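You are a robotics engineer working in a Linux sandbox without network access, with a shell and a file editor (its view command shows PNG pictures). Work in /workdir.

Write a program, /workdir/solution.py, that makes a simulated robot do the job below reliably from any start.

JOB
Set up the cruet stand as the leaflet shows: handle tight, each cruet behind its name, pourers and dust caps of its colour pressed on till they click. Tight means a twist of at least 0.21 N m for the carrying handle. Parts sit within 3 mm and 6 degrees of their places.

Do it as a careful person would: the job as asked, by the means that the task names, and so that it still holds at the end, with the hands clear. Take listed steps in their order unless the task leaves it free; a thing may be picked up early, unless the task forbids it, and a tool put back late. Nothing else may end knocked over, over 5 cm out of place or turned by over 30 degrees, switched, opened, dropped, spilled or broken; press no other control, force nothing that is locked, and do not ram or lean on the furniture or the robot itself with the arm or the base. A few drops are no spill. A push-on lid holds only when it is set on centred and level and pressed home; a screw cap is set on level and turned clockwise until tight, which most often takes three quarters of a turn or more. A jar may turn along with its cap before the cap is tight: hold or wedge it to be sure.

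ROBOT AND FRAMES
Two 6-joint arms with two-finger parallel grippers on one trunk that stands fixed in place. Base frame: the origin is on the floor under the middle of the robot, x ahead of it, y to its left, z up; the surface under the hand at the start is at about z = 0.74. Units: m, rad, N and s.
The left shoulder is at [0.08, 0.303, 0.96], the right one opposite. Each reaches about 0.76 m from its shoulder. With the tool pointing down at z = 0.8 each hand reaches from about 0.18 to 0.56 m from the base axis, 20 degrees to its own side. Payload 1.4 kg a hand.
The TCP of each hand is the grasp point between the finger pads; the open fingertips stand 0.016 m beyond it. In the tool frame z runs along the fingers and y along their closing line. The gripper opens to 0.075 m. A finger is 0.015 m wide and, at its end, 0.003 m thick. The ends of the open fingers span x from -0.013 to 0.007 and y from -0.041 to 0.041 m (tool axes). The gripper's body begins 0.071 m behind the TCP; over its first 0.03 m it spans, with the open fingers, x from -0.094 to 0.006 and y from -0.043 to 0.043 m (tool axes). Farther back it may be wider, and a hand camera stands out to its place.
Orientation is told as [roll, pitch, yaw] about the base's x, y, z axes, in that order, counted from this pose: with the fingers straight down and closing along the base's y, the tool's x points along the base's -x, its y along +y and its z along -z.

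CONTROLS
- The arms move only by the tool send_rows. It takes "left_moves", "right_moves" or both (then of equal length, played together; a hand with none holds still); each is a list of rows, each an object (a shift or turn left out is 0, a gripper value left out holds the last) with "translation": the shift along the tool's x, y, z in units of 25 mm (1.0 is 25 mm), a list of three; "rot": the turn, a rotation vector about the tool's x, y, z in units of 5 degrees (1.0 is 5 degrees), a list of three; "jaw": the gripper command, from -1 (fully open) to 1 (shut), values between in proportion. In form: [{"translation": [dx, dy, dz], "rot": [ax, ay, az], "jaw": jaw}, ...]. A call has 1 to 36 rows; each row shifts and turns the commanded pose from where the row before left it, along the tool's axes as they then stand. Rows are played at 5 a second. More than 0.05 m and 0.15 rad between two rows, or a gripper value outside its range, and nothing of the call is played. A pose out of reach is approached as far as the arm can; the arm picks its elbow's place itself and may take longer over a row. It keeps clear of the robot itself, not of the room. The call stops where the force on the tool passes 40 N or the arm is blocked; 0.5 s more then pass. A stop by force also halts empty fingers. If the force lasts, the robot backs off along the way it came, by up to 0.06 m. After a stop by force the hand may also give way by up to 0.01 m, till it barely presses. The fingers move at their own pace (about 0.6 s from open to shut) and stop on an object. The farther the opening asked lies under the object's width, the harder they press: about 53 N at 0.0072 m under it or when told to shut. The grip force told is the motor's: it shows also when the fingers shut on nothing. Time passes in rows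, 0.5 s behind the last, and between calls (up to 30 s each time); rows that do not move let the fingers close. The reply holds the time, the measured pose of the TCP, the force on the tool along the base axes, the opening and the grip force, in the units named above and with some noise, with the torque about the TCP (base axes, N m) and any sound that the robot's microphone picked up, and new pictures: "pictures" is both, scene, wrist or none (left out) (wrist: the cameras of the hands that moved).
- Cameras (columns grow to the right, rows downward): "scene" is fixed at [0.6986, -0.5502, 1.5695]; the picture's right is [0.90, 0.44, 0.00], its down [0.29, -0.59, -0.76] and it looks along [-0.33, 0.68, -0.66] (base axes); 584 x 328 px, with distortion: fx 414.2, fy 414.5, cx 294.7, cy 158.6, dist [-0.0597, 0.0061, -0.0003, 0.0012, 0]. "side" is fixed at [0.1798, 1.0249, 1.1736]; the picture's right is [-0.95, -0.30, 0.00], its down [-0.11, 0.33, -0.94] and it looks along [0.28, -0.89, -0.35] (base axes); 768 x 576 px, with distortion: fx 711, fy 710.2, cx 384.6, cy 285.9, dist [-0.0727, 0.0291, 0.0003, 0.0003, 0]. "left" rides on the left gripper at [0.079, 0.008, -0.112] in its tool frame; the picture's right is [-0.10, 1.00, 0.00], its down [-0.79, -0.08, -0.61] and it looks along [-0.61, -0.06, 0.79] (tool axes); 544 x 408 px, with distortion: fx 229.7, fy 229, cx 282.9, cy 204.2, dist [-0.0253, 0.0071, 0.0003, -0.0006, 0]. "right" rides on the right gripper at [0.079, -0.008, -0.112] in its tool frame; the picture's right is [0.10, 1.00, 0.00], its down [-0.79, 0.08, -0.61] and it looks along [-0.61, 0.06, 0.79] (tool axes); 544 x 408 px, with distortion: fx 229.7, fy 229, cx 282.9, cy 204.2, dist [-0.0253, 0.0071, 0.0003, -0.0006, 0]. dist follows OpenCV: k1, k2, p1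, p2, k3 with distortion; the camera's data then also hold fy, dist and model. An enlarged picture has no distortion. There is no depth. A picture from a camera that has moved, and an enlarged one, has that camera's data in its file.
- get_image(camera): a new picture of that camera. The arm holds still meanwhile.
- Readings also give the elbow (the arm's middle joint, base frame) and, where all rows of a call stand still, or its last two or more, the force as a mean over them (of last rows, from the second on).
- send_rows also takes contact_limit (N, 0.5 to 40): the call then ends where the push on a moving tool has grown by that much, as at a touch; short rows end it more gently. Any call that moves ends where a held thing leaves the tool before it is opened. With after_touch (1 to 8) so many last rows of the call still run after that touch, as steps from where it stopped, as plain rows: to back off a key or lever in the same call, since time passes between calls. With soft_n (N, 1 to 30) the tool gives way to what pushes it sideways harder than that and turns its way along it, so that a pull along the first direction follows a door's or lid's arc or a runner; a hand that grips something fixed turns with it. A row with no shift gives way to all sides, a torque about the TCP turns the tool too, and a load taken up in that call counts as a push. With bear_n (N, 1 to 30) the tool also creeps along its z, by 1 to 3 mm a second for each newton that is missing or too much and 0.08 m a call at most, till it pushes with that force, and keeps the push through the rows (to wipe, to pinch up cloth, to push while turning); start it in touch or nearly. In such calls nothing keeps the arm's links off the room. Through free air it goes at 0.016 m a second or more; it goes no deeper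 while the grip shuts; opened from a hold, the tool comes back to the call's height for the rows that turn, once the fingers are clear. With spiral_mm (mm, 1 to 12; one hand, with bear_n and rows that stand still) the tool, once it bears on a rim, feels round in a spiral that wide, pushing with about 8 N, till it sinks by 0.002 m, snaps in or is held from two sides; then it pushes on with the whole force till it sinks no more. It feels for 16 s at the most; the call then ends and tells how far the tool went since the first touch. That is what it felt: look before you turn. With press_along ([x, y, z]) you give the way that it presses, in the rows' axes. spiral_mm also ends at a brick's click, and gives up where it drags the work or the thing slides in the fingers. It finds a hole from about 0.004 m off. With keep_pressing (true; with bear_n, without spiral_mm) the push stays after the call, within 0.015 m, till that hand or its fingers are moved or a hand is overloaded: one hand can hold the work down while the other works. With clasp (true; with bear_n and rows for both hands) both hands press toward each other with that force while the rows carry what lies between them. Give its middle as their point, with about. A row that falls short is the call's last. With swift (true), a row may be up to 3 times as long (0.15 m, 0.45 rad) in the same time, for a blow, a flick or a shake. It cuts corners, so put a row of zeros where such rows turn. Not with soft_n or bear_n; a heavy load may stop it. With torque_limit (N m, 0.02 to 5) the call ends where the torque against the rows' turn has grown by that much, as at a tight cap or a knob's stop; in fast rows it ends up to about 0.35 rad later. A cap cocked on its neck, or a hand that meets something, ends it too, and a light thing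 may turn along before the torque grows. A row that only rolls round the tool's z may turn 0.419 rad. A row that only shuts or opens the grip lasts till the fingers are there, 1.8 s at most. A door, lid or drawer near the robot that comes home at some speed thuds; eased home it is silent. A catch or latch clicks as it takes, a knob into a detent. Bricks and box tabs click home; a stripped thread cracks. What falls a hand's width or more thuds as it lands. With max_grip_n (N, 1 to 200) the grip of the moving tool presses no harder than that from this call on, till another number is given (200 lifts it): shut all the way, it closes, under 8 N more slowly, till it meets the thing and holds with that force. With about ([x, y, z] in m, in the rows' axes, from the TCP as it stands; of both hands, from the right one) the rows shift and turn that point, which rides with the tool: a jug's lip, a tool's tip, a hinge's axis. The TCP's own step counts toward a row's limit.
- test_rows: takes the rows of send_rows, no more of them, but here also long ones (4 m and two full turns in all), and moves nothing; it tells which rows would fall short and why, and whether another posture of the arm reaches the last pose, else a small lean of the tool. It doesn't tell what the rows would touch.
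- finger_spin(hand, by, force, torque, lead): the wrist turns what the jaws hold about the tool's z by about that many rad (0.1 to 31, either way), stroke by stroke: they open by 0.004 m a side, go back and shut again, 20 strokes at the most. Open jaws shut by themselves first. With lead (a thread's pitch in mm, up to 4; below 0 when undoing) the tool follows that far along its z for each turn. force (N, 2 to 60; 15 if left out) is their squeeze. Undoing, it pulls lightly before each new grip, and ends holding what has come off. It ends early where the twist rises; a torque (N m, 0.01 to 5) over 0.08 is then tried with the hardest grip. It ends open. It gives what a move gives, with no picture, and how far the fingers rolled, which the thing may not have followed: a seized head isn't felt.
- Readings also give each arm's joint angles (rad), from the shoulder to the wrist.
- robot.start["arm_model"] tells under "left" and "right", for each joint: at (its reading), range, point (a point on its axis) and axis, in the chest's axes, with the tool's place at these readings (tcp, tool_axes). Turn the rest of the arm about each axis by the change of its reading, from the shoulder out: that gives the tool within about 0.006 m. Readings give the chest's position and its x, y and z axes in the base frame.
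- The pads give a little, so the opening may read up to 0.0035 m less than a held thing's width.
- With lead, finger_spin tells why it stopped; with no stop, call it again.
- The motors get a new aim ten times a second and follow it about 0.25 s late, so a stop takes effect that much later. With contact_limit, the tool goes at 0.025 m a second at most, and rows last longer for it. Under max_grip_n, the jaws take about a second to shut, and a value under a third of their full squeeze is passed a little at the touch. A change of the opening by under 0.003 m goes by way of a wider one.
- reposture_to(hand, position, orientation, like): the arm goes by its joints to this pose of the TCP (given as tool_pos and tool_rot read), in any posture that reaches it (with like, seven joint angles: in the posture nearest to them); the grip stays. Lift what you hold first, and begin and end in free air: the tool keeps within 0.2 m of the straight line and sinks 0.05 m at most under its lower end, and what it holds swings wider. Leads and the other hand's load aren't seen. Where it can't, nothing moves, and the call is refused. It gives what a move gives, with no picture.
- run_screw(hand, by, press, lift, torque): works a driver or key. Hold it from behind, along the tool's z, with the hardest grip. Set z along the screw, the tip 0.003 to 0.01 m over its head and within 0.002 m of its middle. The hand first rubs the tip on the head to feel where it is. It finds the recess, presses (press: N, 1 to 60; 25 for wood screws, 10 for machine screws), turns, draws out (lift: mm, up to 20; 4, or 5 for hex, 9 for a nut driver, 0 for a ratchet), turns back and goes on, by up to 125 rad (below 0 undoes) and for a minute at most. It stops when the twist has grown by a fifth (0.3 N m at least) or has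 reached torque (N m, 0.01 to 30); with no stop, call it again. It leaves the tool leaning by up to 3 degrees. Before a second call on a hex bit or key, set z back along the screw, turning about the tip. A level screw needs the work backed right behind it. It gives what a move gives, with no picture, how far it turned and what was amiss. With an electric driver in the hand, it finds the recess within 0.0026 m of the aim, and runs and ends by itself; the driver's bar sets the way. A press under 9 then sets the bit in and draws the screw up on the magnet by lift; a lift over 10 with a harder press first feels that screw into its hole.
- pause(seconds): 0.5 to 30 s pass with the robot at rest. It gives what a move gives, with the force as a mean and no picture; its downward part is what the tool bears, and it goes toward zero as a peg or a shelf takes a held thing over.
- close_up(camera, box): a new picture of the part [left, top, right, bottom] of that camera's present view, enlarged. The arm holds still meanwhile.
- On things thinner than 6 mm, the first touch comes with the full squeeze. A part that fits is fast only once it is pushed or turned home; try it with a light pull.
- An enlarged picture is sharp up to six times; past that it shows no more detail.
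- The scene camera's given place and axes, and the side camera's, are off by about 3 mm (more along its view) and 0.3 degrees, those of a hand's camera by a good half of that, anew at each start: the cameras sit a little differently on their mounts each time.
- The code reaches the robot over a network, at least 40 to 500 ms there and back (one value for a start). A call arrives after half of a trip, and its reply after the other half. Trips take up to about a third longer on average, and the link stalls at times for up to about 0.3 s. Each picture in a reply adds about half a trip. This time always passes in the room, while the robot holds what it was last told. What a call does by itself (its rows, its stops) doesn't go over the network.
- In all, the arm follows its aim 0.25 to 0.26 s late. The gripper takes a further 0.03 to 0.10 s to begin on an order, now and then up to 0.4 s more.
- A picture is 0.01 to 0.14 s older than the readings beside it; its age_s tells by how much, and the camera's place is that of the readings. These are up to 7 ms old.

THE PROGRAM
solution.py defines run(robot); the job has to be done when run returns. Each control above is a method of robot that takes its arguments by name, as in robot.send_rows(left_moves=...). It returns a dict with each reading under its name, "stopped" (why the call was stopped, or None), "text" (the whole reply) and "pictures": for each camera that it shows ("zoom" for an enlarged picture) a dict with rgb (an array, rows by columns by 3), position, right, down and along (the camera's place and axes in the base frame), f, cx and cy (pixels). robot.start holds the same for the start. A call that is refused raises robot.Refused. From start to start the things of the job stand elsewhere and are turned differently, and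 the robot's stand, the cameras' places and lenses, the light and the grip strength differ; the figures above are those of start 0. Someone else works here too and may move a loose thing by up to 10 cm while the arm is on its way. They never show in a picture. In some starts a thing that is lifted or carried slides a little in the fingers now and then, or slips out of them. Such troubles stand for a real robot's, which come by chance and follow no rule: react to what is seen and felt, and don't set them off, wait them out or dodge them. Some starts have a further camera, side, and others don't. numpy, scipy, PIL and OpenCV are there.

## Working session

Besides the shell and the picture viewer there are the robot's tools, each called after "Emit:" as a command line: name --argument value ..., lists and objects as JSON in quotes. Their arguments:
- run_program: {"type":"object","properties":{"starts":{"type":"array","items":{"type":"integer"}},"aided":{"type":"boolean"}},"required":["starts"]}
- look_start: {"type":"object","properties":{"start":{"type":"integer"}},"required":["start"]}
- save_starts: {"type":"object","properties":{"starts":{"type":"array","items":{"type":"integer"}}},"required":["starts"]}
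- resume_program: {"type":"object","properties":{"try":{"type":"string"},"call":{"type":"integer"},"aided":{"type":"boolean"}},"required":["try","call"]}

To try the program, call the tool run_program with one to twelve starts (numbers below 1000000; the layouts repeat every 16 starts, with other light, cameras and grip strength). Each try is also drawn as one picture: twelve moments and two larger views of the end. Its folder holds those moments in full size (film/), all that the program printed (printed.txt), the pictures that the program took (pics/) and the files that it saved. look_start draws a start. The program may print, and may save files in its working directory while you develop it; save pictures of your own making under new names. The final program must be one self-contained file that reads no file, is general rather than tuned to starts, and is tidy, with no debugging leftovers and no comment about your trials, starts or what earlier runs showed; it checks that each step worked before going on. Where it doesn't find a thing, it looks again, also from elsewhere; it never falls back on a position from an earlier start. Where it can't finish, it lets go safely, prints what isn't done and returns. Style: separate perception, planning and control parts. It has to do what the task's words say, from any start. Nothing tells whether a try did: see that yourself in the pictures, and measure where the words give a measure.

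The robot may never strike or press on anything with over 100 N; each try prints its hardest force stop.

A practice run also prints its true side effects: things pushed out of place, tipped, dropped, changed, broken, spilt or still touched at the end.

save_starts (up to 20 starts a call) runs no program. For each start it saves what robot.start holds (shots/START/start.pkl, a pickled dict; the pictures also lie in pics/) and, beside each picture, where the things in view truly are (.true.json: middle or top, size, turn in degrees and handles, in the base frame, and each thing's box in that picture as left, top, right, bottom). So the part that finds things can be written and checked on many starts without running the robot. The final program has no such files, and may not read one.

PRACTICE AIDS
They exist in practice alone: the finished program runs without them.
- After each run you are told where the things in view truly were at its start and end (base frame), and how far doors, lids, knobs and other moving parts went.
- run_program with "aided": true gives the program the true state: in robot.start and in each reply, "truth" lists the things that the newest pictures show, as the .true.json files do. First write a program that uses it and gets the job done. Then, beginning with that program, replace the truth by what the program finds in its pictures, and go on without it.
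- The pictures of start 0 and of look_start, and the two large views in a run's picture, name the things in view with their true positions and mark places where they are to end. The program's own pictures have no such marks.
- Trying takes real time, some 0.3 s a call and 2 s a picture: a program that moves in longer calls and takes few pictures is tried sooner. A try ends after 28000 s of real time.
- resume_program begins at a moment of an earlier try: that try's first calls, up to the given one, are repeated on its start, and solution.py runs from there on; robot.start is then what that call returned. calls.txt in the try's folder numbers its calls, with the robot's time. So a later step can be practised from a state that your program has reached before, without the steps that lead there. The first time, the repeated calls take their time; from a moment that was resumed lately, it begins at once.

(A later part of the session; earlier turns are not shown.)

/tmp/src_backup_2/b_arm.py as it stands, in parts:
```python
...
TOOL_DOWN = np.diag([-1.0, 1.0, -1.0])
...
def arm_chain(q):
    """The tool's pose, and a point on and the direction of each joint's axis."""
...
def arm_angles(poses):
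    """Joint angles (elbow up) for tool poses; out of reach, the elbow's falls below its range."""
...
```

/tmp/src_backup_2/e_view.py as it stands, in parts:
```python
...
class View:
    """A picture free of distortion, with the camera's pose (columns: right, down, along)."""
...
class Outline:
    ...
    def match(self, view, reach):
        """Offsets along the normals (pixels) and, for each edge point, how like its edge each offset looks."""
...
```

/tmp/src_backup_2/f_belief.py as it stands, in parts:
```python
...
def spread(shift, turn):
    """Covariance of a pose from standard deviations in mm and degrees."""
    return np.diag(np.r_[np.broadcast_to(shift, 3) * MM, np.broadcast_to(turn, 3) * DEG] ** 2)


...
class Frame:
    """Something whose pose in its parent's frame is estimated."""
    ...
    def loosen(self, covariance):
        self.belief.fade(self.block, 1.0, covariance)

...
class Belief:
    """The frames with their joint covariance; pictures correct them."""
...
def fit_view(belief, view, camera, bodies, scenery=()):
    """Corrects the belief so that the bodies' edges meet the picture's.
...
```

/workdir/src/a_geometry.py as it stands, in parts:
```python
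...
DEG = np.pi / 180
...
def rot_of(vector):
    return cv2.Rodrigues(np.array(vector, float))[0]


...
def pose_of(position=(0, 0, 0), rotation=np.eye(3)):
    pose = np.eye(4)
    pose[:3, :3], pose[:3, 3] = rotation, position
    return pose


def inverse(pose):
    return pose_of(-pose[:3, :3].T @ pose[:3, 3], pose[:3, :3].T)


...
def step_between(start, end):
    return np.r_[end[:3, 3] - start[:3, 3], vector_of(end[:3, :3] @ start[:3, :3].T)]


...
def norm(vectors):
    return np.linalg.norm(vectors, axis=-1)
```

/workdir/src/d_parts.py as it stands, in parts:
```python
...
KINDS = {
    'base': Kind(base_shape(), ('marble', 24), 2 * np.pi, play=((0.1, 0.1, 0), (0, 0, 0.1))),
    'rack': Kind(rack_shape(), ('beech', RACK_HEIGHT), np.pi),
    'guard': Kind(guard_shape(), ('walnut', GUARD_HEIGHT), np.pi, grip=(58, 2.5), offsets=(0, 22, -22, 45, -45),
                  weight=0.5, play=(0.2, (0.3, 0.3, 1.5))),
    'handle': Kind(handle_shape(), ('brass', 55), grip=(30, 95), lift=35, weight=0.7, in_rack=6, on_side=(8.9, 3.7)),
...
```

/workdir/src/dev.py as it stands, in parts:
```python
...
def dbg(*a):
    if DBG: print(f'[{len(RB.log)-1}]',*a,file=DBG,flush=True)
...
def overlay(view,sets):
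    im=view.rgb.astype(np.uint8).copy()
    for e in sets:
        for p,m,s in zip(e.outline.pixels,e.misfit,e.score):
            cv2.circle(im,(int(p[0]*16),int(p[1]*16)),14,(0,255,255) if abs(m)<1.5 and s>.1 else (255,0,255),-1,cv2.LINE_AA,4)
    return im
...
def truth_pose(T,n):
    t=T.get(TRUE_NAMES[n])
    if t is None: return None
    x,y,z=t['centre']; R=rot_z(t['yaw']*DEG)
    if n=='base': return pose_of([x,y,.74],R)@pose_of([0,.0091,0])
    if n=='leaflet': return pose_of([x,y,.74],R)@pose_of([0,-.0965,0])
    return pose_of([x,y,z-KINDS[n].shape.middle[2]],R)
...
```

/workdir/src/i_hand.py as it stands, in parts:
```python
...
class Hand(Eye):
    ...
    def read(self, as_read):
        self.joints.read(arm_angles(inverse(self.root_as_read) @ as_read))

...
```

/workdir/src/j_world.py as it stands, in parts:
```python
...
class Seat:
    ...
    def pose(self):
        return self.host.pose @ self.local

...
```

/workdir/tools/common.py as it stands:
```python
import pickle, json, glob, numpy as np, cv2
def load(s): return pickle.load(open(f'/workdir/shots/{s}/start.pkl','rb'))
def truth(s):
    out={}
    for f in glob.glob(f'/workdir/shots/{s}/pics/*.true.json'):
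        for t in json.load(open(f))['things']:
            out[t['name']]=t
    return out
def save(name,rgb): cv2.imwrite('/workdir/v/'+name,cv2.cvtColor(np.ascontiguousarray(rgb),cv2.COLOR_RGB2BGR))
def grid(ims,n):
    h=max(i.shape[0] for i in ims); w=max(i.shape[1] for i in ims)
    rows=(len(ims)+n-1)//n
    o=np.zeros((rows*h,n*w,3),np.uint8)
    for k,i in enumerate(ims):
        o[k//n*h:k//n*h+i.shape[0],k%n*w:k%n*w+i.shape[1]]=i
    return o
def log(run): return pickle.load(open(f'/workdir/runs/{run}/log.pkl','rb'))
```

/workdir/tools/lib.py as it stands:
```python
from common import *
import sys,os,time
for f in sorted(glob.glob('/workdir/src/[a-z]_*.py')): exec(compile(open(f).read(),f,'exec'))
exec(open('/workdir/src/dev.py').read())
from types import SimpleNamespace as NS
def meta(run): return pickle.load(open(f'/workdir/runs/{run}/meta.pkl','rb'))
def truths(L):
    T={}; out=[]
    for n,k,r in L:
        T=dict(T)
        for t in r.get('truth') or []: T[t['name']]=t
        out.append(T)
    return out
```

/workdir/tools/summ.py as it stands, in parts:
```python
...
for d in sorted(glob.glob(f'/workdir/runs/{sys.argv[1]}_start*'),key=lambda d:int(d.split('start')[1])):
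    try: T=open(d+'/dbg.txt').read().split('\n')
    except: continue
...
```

View /workdir/v/a.jpg

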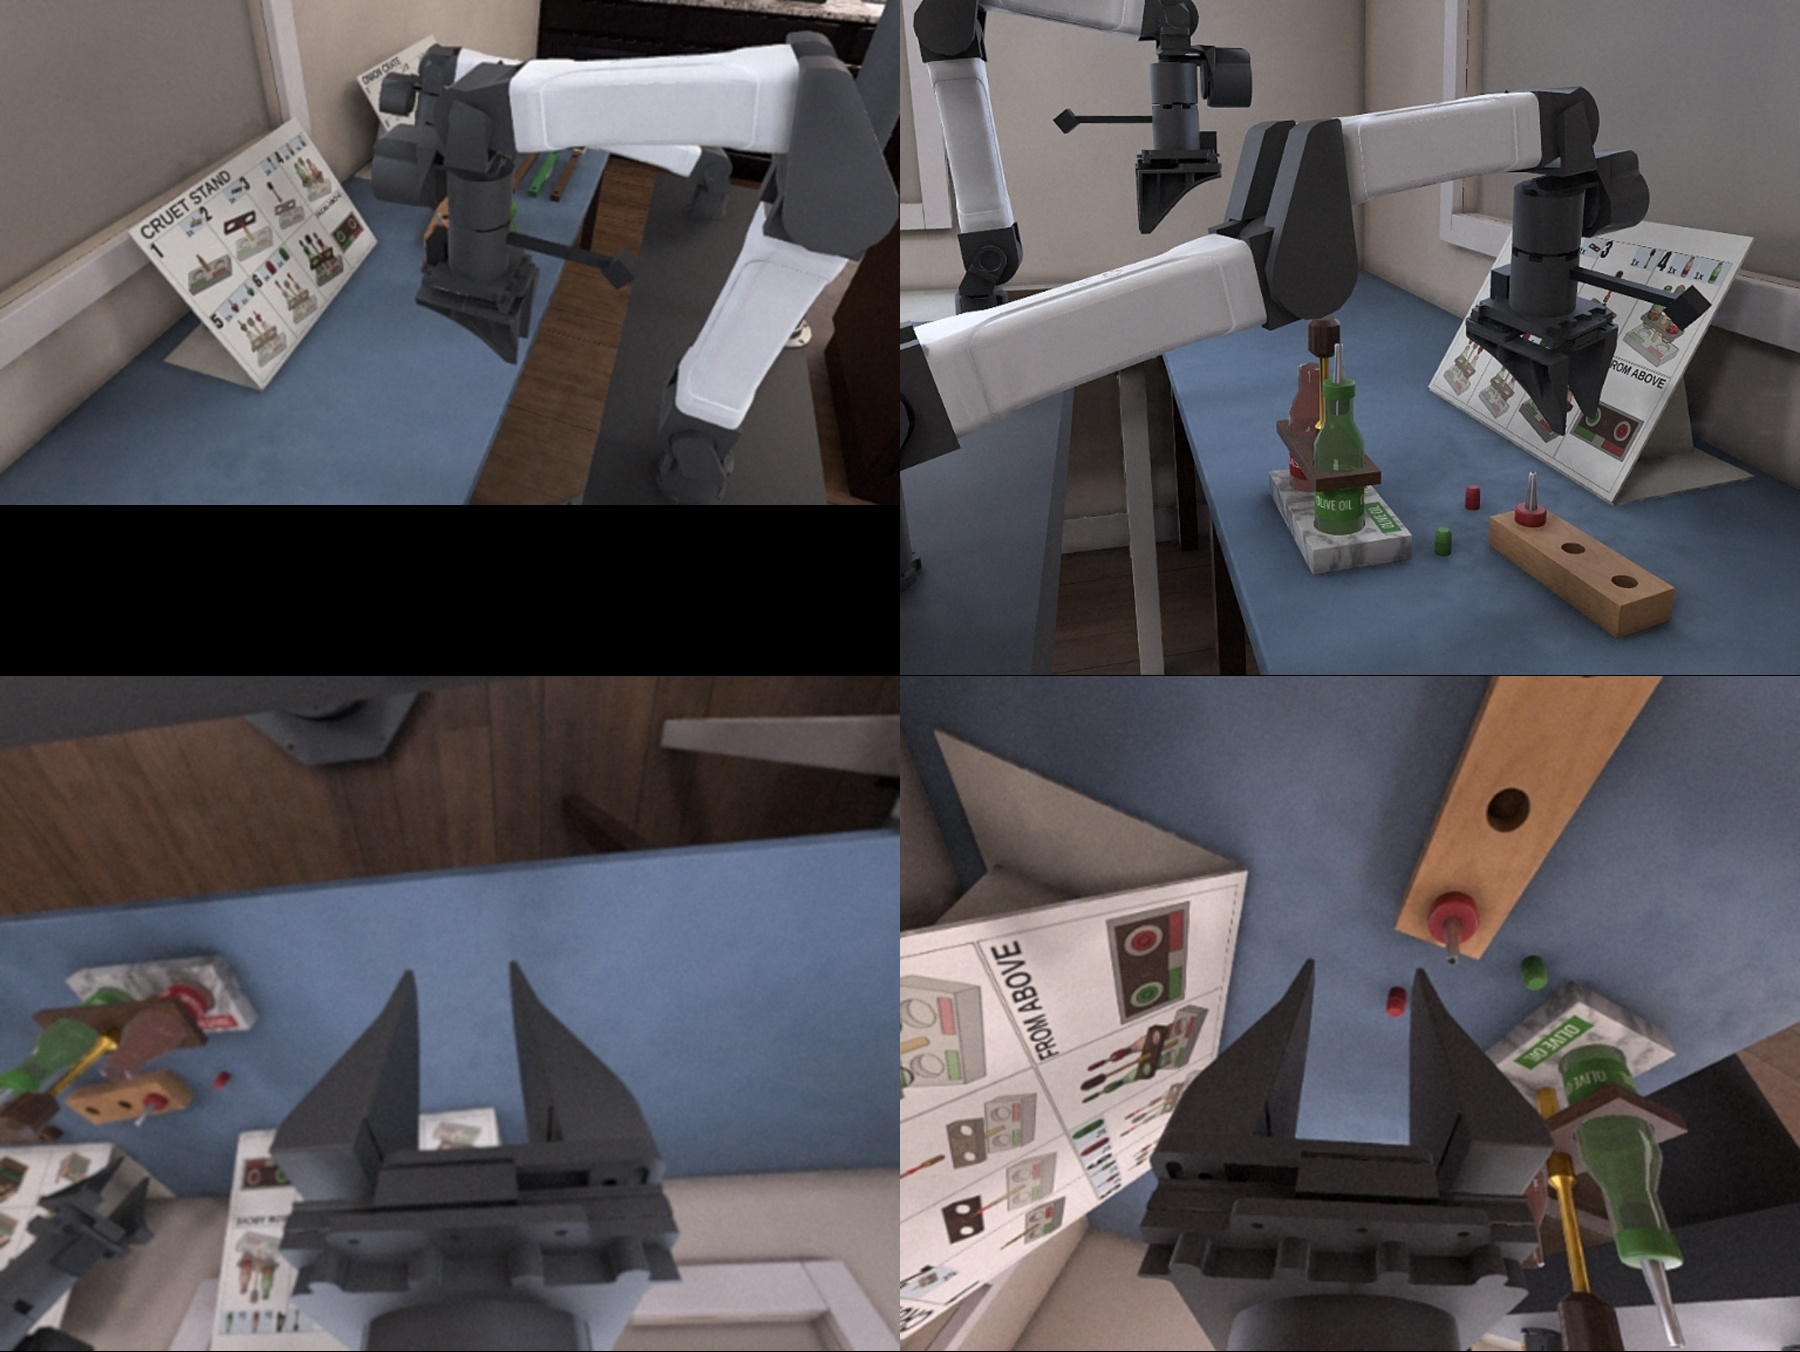

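```bash
cd /workdir/tools && cat > truecam.py <<'E'
from lib import *
run=sys.argv[1]; hand=sys.argv[2]
L=pickle.load(open(f'/workdir/runs/{run}/log.pkl','rb')); M=meta(run); TT=truths(L)
root=pose_of((0.06,0.3 if hand=='left' else -0.3,0.96))
r0=L[0][2]; P0=pose_of(r0[hand+'_tool_pos'],Rotation.from_euler('xyz',r0[hand+'_tool_rot']).as_matrix()@TOOL_DOWN)
mount=inverse(P0)@View(r0['pictures'][hand]).pose
ims=[]
for i in map(int,sys.argv[3:]):
    view=View(L[i][2]['pictures'][hand]); read=view.pose.copy(); T=TT[i]
    best=None
    for pitch in (0,0.1,0.2):
        B=Belief()
        q=arm_angles(inverse(root)@read@inverse(mount)); q2=q+[0,0,0,pitch,0,0]
        cam=Frame(B,None,root@arm_chain(q2)[0]@mount,spread(15,4))
        bodies=[Frame(B,None,truth_pose(T,n),spread(.3,.2),KINDS[n].shape) for n in ('rack','base','guard','red pourer','red cap','green cap','green cruet','red cruet')]
        for k in range(2):
            Q=fit_view(B,view,cam,bodies); 
            if k==0: cam.loosen(spread(4,1))
        s=sum(Q.values())
        if best is None or s>best[0]: best=(s,cam.pose,list(np.round(list(Q.values()),2)),overlay(view,view.edge_sets))
    qt=arm_angles(inverse(root)@best[1]@inverse(mount))
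    d=step_between(read@inverse(mount),best[1]@inverse(mount))
    print(i,'read q',q,'true-read tcp mm',d[:3]*1000,'deg',d[3:]/DEG,'dq',(qt-q),'fit',round(best[0]/len(best[2]),2)); ims.append(best[3][:,:,::-1])
while len(ims)%3: ims.append(ims[0]*0)
cv2.imwrite('/workdir/v/a.jpg',np.vstack([np.hstack(ims[i:i+3]) for i in range(0,len(ims),3)]))
E
python - <<'E'
import pickle
L=pickle.load(open('/workdir/runs/013_start5/log.pkl','rb'))
print([i for i,(n,k,r) in enumerate(L) if n=='get_image' and k['camera']=='right'])
E
python truecam.py 013_start5 right 309 328 337 347 362 383 393 406 410 453
```

```text
[8, 22, 25, 70, 184, 269, 309, 313, 317, 328, 337, 341, 347, 351, 355, 362, 371, 375, 383, 393, 397, 406, 410, 414, 418, 429, 438, 442, 453, 457, 461, 472, 515, 560]
309 read q [ 0.25  1.08  0.56  1.26 -0.03 -0.27] true-read tcp mm [-20.49  -5.65 -22.64] deg [-2.04  8.88  1.52] dq [-0.    0.21 -0.32  0.27  0.01  0.03] fit 0.93
328 read q [0.26 1.11 0.51 1.31 0.04 0.23] true-read tcp mm [-11.28  -6.79  -6.09] deg [-1.21  3.69  1.1 ] dq [-0.01  0.04 -0.06  0.09  0.    0.02] fit 0.88
337 read q [0.26 1.03 0.62 1.24 0.04 0.24] true-read tcp mm [-6.55 -3.97 -4.74] deg [-1.2   3.63  1.26] dq [-0.    0.11 -0.19  0.15  0.    0.02] fit 0.87
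347 read q [ 0.22  1.11  0.5   1.37 -0.15 -1.65] true-read tcp mm [-11.61  -4.64 -17.41] deg [-1.37  5.59  1.14] dq [-0.    0.16 -0.26  0.19  0.    0.02] fit 0.93
362 read q [ 0.23  1.15  0.54  1.39 -0.14 -1.48] true-read tcp mm [-4.73 -3.4  -4.08] deg [-0.82  3.52  1.06] dq [-0.    0.16 -0.3   0.2   0.    0.02] fit 0.93
383 read q [0.27 1.12 0.48 1.29 0.16 1.62] true-read tcp mm [-11.35  -7.7  -10.03] deg [-2.22  2.9   1.08] dq [-0.   -0.01  0.04  0.03 -0.02  0.03] fit 0.72
393 read q [0.26 1.1  0.46 1.28 0.15 1.64] true-read tcp mm [-24.58  -8.27 -35.55] deg [-3.44  7.62  1.34] dq [ 0.    0.04  0.04  0.07 -0.02  0.03] fit 0.7
406 read q [0.26 1.16 0.49 1.27 0.15 1.64] true-read tcp mm [-4.95 -3.28  2.9 ] deg [-1.09  0.58  1.34] dq [-0.   -0.02  0.03  0.01 -0.01  0.03] fit 0.68
410 read q [ 0.24  1.09  0.54  1.32 -0.08 -0.62] true-read tcp mm [-16.28  -6.56 -17.69] deg [-1.57  8.06  1.15] dq [-0.01  0.19 -0.3   0.25  0.01  0.03] fit 0.91
453 read q [0.28 1.06 0.66 1.29 0.13 0.92] true-read tcp mm [-17.5   -6.22 -19.23] deg [-2.11  6.59  1.39] dq [-0.    0.09 -0.1   0.13 -0.    0.03] fit 0.87
```

```bash
cd /workdir/tools && cat > elbow.py <<'E'
from lib import *
import re
rows=[]
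for d in sorted(glob.glob('/workdir/runs/01[13]_start*')):
    run=d.split('/')[-1]
    try: M=meta(run)
    except: continue
    for l in open(d+'/dbg.txt'):
        m=re.match(r'\[(\d+)\]\s+fit (left|right) (.*)',l)
        if not m or int(m[1])<36: continue
        i,h=int(m[1]),m[2]
        if i not in M: continue
        items=re.findall(r'(-?\d\.\d\d) \[(.*?)\]',m[3])
        if not items: continue
        q=max(float(a) for a,b in items); inn=max(norm(np.array(b.split(),float)) for a,b in items)
        P=M[i]['tools'][h][0]; root=pose_of((0.06,0.3 if h=='left' else -0.3,0.96))
        qt=arm_angles(inverse(root)@P)
        rows.append((run,i,h,qt[2],qt[3],q,inn))
A=np.array([r[3:] for r in rows])
for lo,hi in ((0,.25),(.25,.4),(.4,.5),(.5,.6),(.6,.7),(.7,.8),(.8,1),(1,1.5),(1.5,3)):
    s=(A[:,0]>=lo)&(A[:,0]<hi)
    if s.any(): print(lo,hi,s.sum(),'fail',np.mean(A[s,2]<.4).round(2),'inn',np.percentile(A[s,3],[50,80,95]),sorted({r[0][4:].replace('start','')+r[2][0] for r,k in zip(rows,s) if k})[:12] if hi<=.6 else '')
E
python elbow.py
```

```text
0 0.25 43 fail 0.05 inn [2.55 4.86 7.69] ['12l', '5r']
0.25 0.4 1 fail 0.0 inn [1.72 1.72 1.72] ['5r']
0.4 0.5 16 fail 0.0 inn [ 2.36  6.99 12.02] ['1l', '1r', '5r']
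0.5 0.6 16 fail 0.19 inn [1.53 2.15 2.93] ['10r', '12l', '1r', '3l', '5r', '6l', '7r', '8l', '9r']
0.6 0.7 23 fail 0.04 inn [ 1.28  2.74 23.67] 
0.7 0.8 78 fail 0.0 inn [1.59 2.97 4.6 ] 
0.8 1 199 fail 0.01 inn [1.21 2.11 4.04] 
1 1.5 407 fail 0.05 inn [0.95 1.8  3.11] 
1.5 3 921 fail 0.03 inn [0.95 1.93 3.34] 
```

```bash
cd /workdir/tools && ls; cat > cmd.py <<'E'
from lib import *
run,h,a,b=sys.argv[1],sys.argv[2],int(sys.argv[3]),int(sys.argv[4])
L=pickle.load(open(f'/workdir/runs/{run}/log.pkl','rb'))
rd=lambda r:pose_of(r[h+'_tool_pos'],Rotation.from_euler('xyz',r[h+'_tool_rot']).as_matrix()@TOOL_DOWN)
C=rd(L[0][2]); root=pose_of((0.06,0.3 if h=='left' else -0.3,0.96))
for i,(n,k,r) in enumerate(L[:b+1]):
    if h+'_moves' in k:
        for row in k[h+'_moves']: C=C@pose_of(np.array(row.get('translation',(0,0,0)))*.025,rot_of(np.array(row.get('rot',(0,0,0)))*5*DEG))
        if i>=a: print(i,len(k[h+'_moves']),'cmd',np.round(C[:3,3]*1000,1),'read',np.round(rd(r)[:3,3]*1000,1),'dq mrad',np.round((arm_angles(inverse(root)@C)-arm_angles(inverse(root)@rd(r)))*1000),'q',arm_angles(inverse(root)@rd(r)),r[h+'_force'],r[h+'_moment'],(r['stopped'] or '')[:30])
        if r['stopped']: C=rd(r)
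E
mv cmd.py cmdpose.py; python cmdpose.py 013_start15 left 319 328; python - <<'E'
import pickle
L=pickle.load(open('/workdir/runs/013_start15/log.pkl','rb')); print(L[327][2]['text'][:900])
E
grep -il "hardest" /workdir/runs/013_start15/* | head; ls /workdir/runs/013_start15
```

```text
a.py
cal.py
cal2.py
cal3.py
calls.py
cmp.py
common.py
det0.py
det1.py
dims.py
ed.py
elbow.py
err.py
err2.py
err3.py
fing.py
fit0.py
fl.py
kin0.py
l2.py
l3.py
l4.py
lib.py
look5.py
look5b.py
pal.py
planoff.py
probe.py
show.py
st.py
stiff.py
summ.py
truecam.py
319 2 cmd [465.1  72.  961.3] read [461.1  77.6 956.6] dq mrad [ -4.  -1.  -6. -21.  -6.   3.] q [-0.52  0.34  1.58  0.61  0.07  0.11] [-1.4, 1.1, -2.1] [0.02, -0.02, 0.0] 
320 1 cmd [461.3  73.9 967.3] read [460.   77.8 954.2] dq mrad [ -4. -36.  19. -36.  -4.   3.] q [-0.53  0.32  1.63  0.57  0.09  0.11] [5.6, -3.7, 0.2] [0.04, 0.06, 0.08] 
323 1 cmd [460.3  72.6 955.6] read [459.2  76.8 952.6] dq mrad [ -4.  -5.   3. -17.  -6.   4.] q [-0.53  0.32  1.63  0.56  0.09  0.11] [1.0, 0.6, 0.3] [0.02, 0.07, -0.05] 
324 1 cmd [458.2  73.6 963.7] read [457.4  77.6 950.9] dq mrad [ -4. -29.   5. -18.  -7.   1.] q [-0.53  0.32  1.64  0.56  0.09  0.11] [2.4, -1.0, -1.3] [0.0, 0.01, -0.03] 
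325 1 cmd [461.9  71.6 970.7] read [458.5  77.4 953.7] dq mrad [ -4. -29.  -5. -21.  -7.   3.] q [-0.53  0.32  1.64  0.56  0.09  0.11] [-0.4, 0.7, -2.2] [-0.03, 0.0, 0.03] 
326 3 cmd [464.1  70.1 950.6] read [461.   75.8 945.8] dq mrad [ -4.  -2.  -7. -17.  -7.   2.] q [-0.53  0.34  1.63  0.56  0.09  0.11] [-3.8, 2.3, -2.1] [0.0, 0.0, 0.0] 
327 16 cmd [460.8  71.3 887.6] read [468.9  73.7 889.9] dq mrad [ -5. -12.  21.   1. -23.   6.] q [-0.53  0.4   1.81  0.27  0.11  0.11] [-0.8, 0.3, 0.6] [0.02, -0.07, 0.01] stopped in row 16 (left hand):
328 2 cmd [472.4  69.3 899.6] read [469.2  73.6 890.8] dq mrad [ -3. -16.   3. -22.  -2.   4.] q [-0.53  0.39  1.81  0.27  0.1   0.11] [4.4, -1.5, -0.3] [0.1, -0.06, 0.05] 
time_s: 509.9
left_tool_pos: [0.4689, 0.0737, 0.8899]
left_tool_rot: [0.016, -0.669, -0.388]
left_force: [-0.8, 0.3, 0.6]
left_moment: [0.02, -0.07, 0.01]
left_gripper_width: 0.0244
left_finger_force: 51.5
left_joint angles: [0.532, 0.394, 0.0, 1.813, 0.272, 1.676, 0.113]
left_elbow: [0.1649, 0.2381, 1.2042]
right_tool_pos: [0.3459, -0.1395, 0.9265]
right_tool_rot: [0.068, -0.965, 0.956]
right_force: [0.0, 0.8, 0.2]
right_moment: [-0.01, 0.03, -0.01]
right_gripper_width: 0.037
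right_finger_force: 0.0
right_joint angles: [0.267, -0.236, 0.0, 2.491, 0.084, 0.958, -0.459]
right_elbow: [0.0201, -0.3111, 1.2169]
left joints allow a turn about the tool's z of: [2.269, -1.92]
chest position: [0.0002, 0.0, 0.9601]
chest axes: [[1.0, 0.0, 0.0], [0.0, 1.0, 0.0], [0.0, 0.0, 1.0]]
stops so far: 1, the hardest at 40 N
stopped in row 16 (left hand): the force on the tool passed its limit at 40 N (the 
/workdir/runs/013_start15/log.pkl
calls.txt
dbg.txt
film
film.png
fit
log.pkl
meta.pkl
pics
printed.txt
solution.pygrep: /workdir/runs/013_start15/film: Is a directory
grep: /workdir/runs/013_start15/fit: Is a directory
grep: /workdir/runs/013_start15/pics: Is a directory
```

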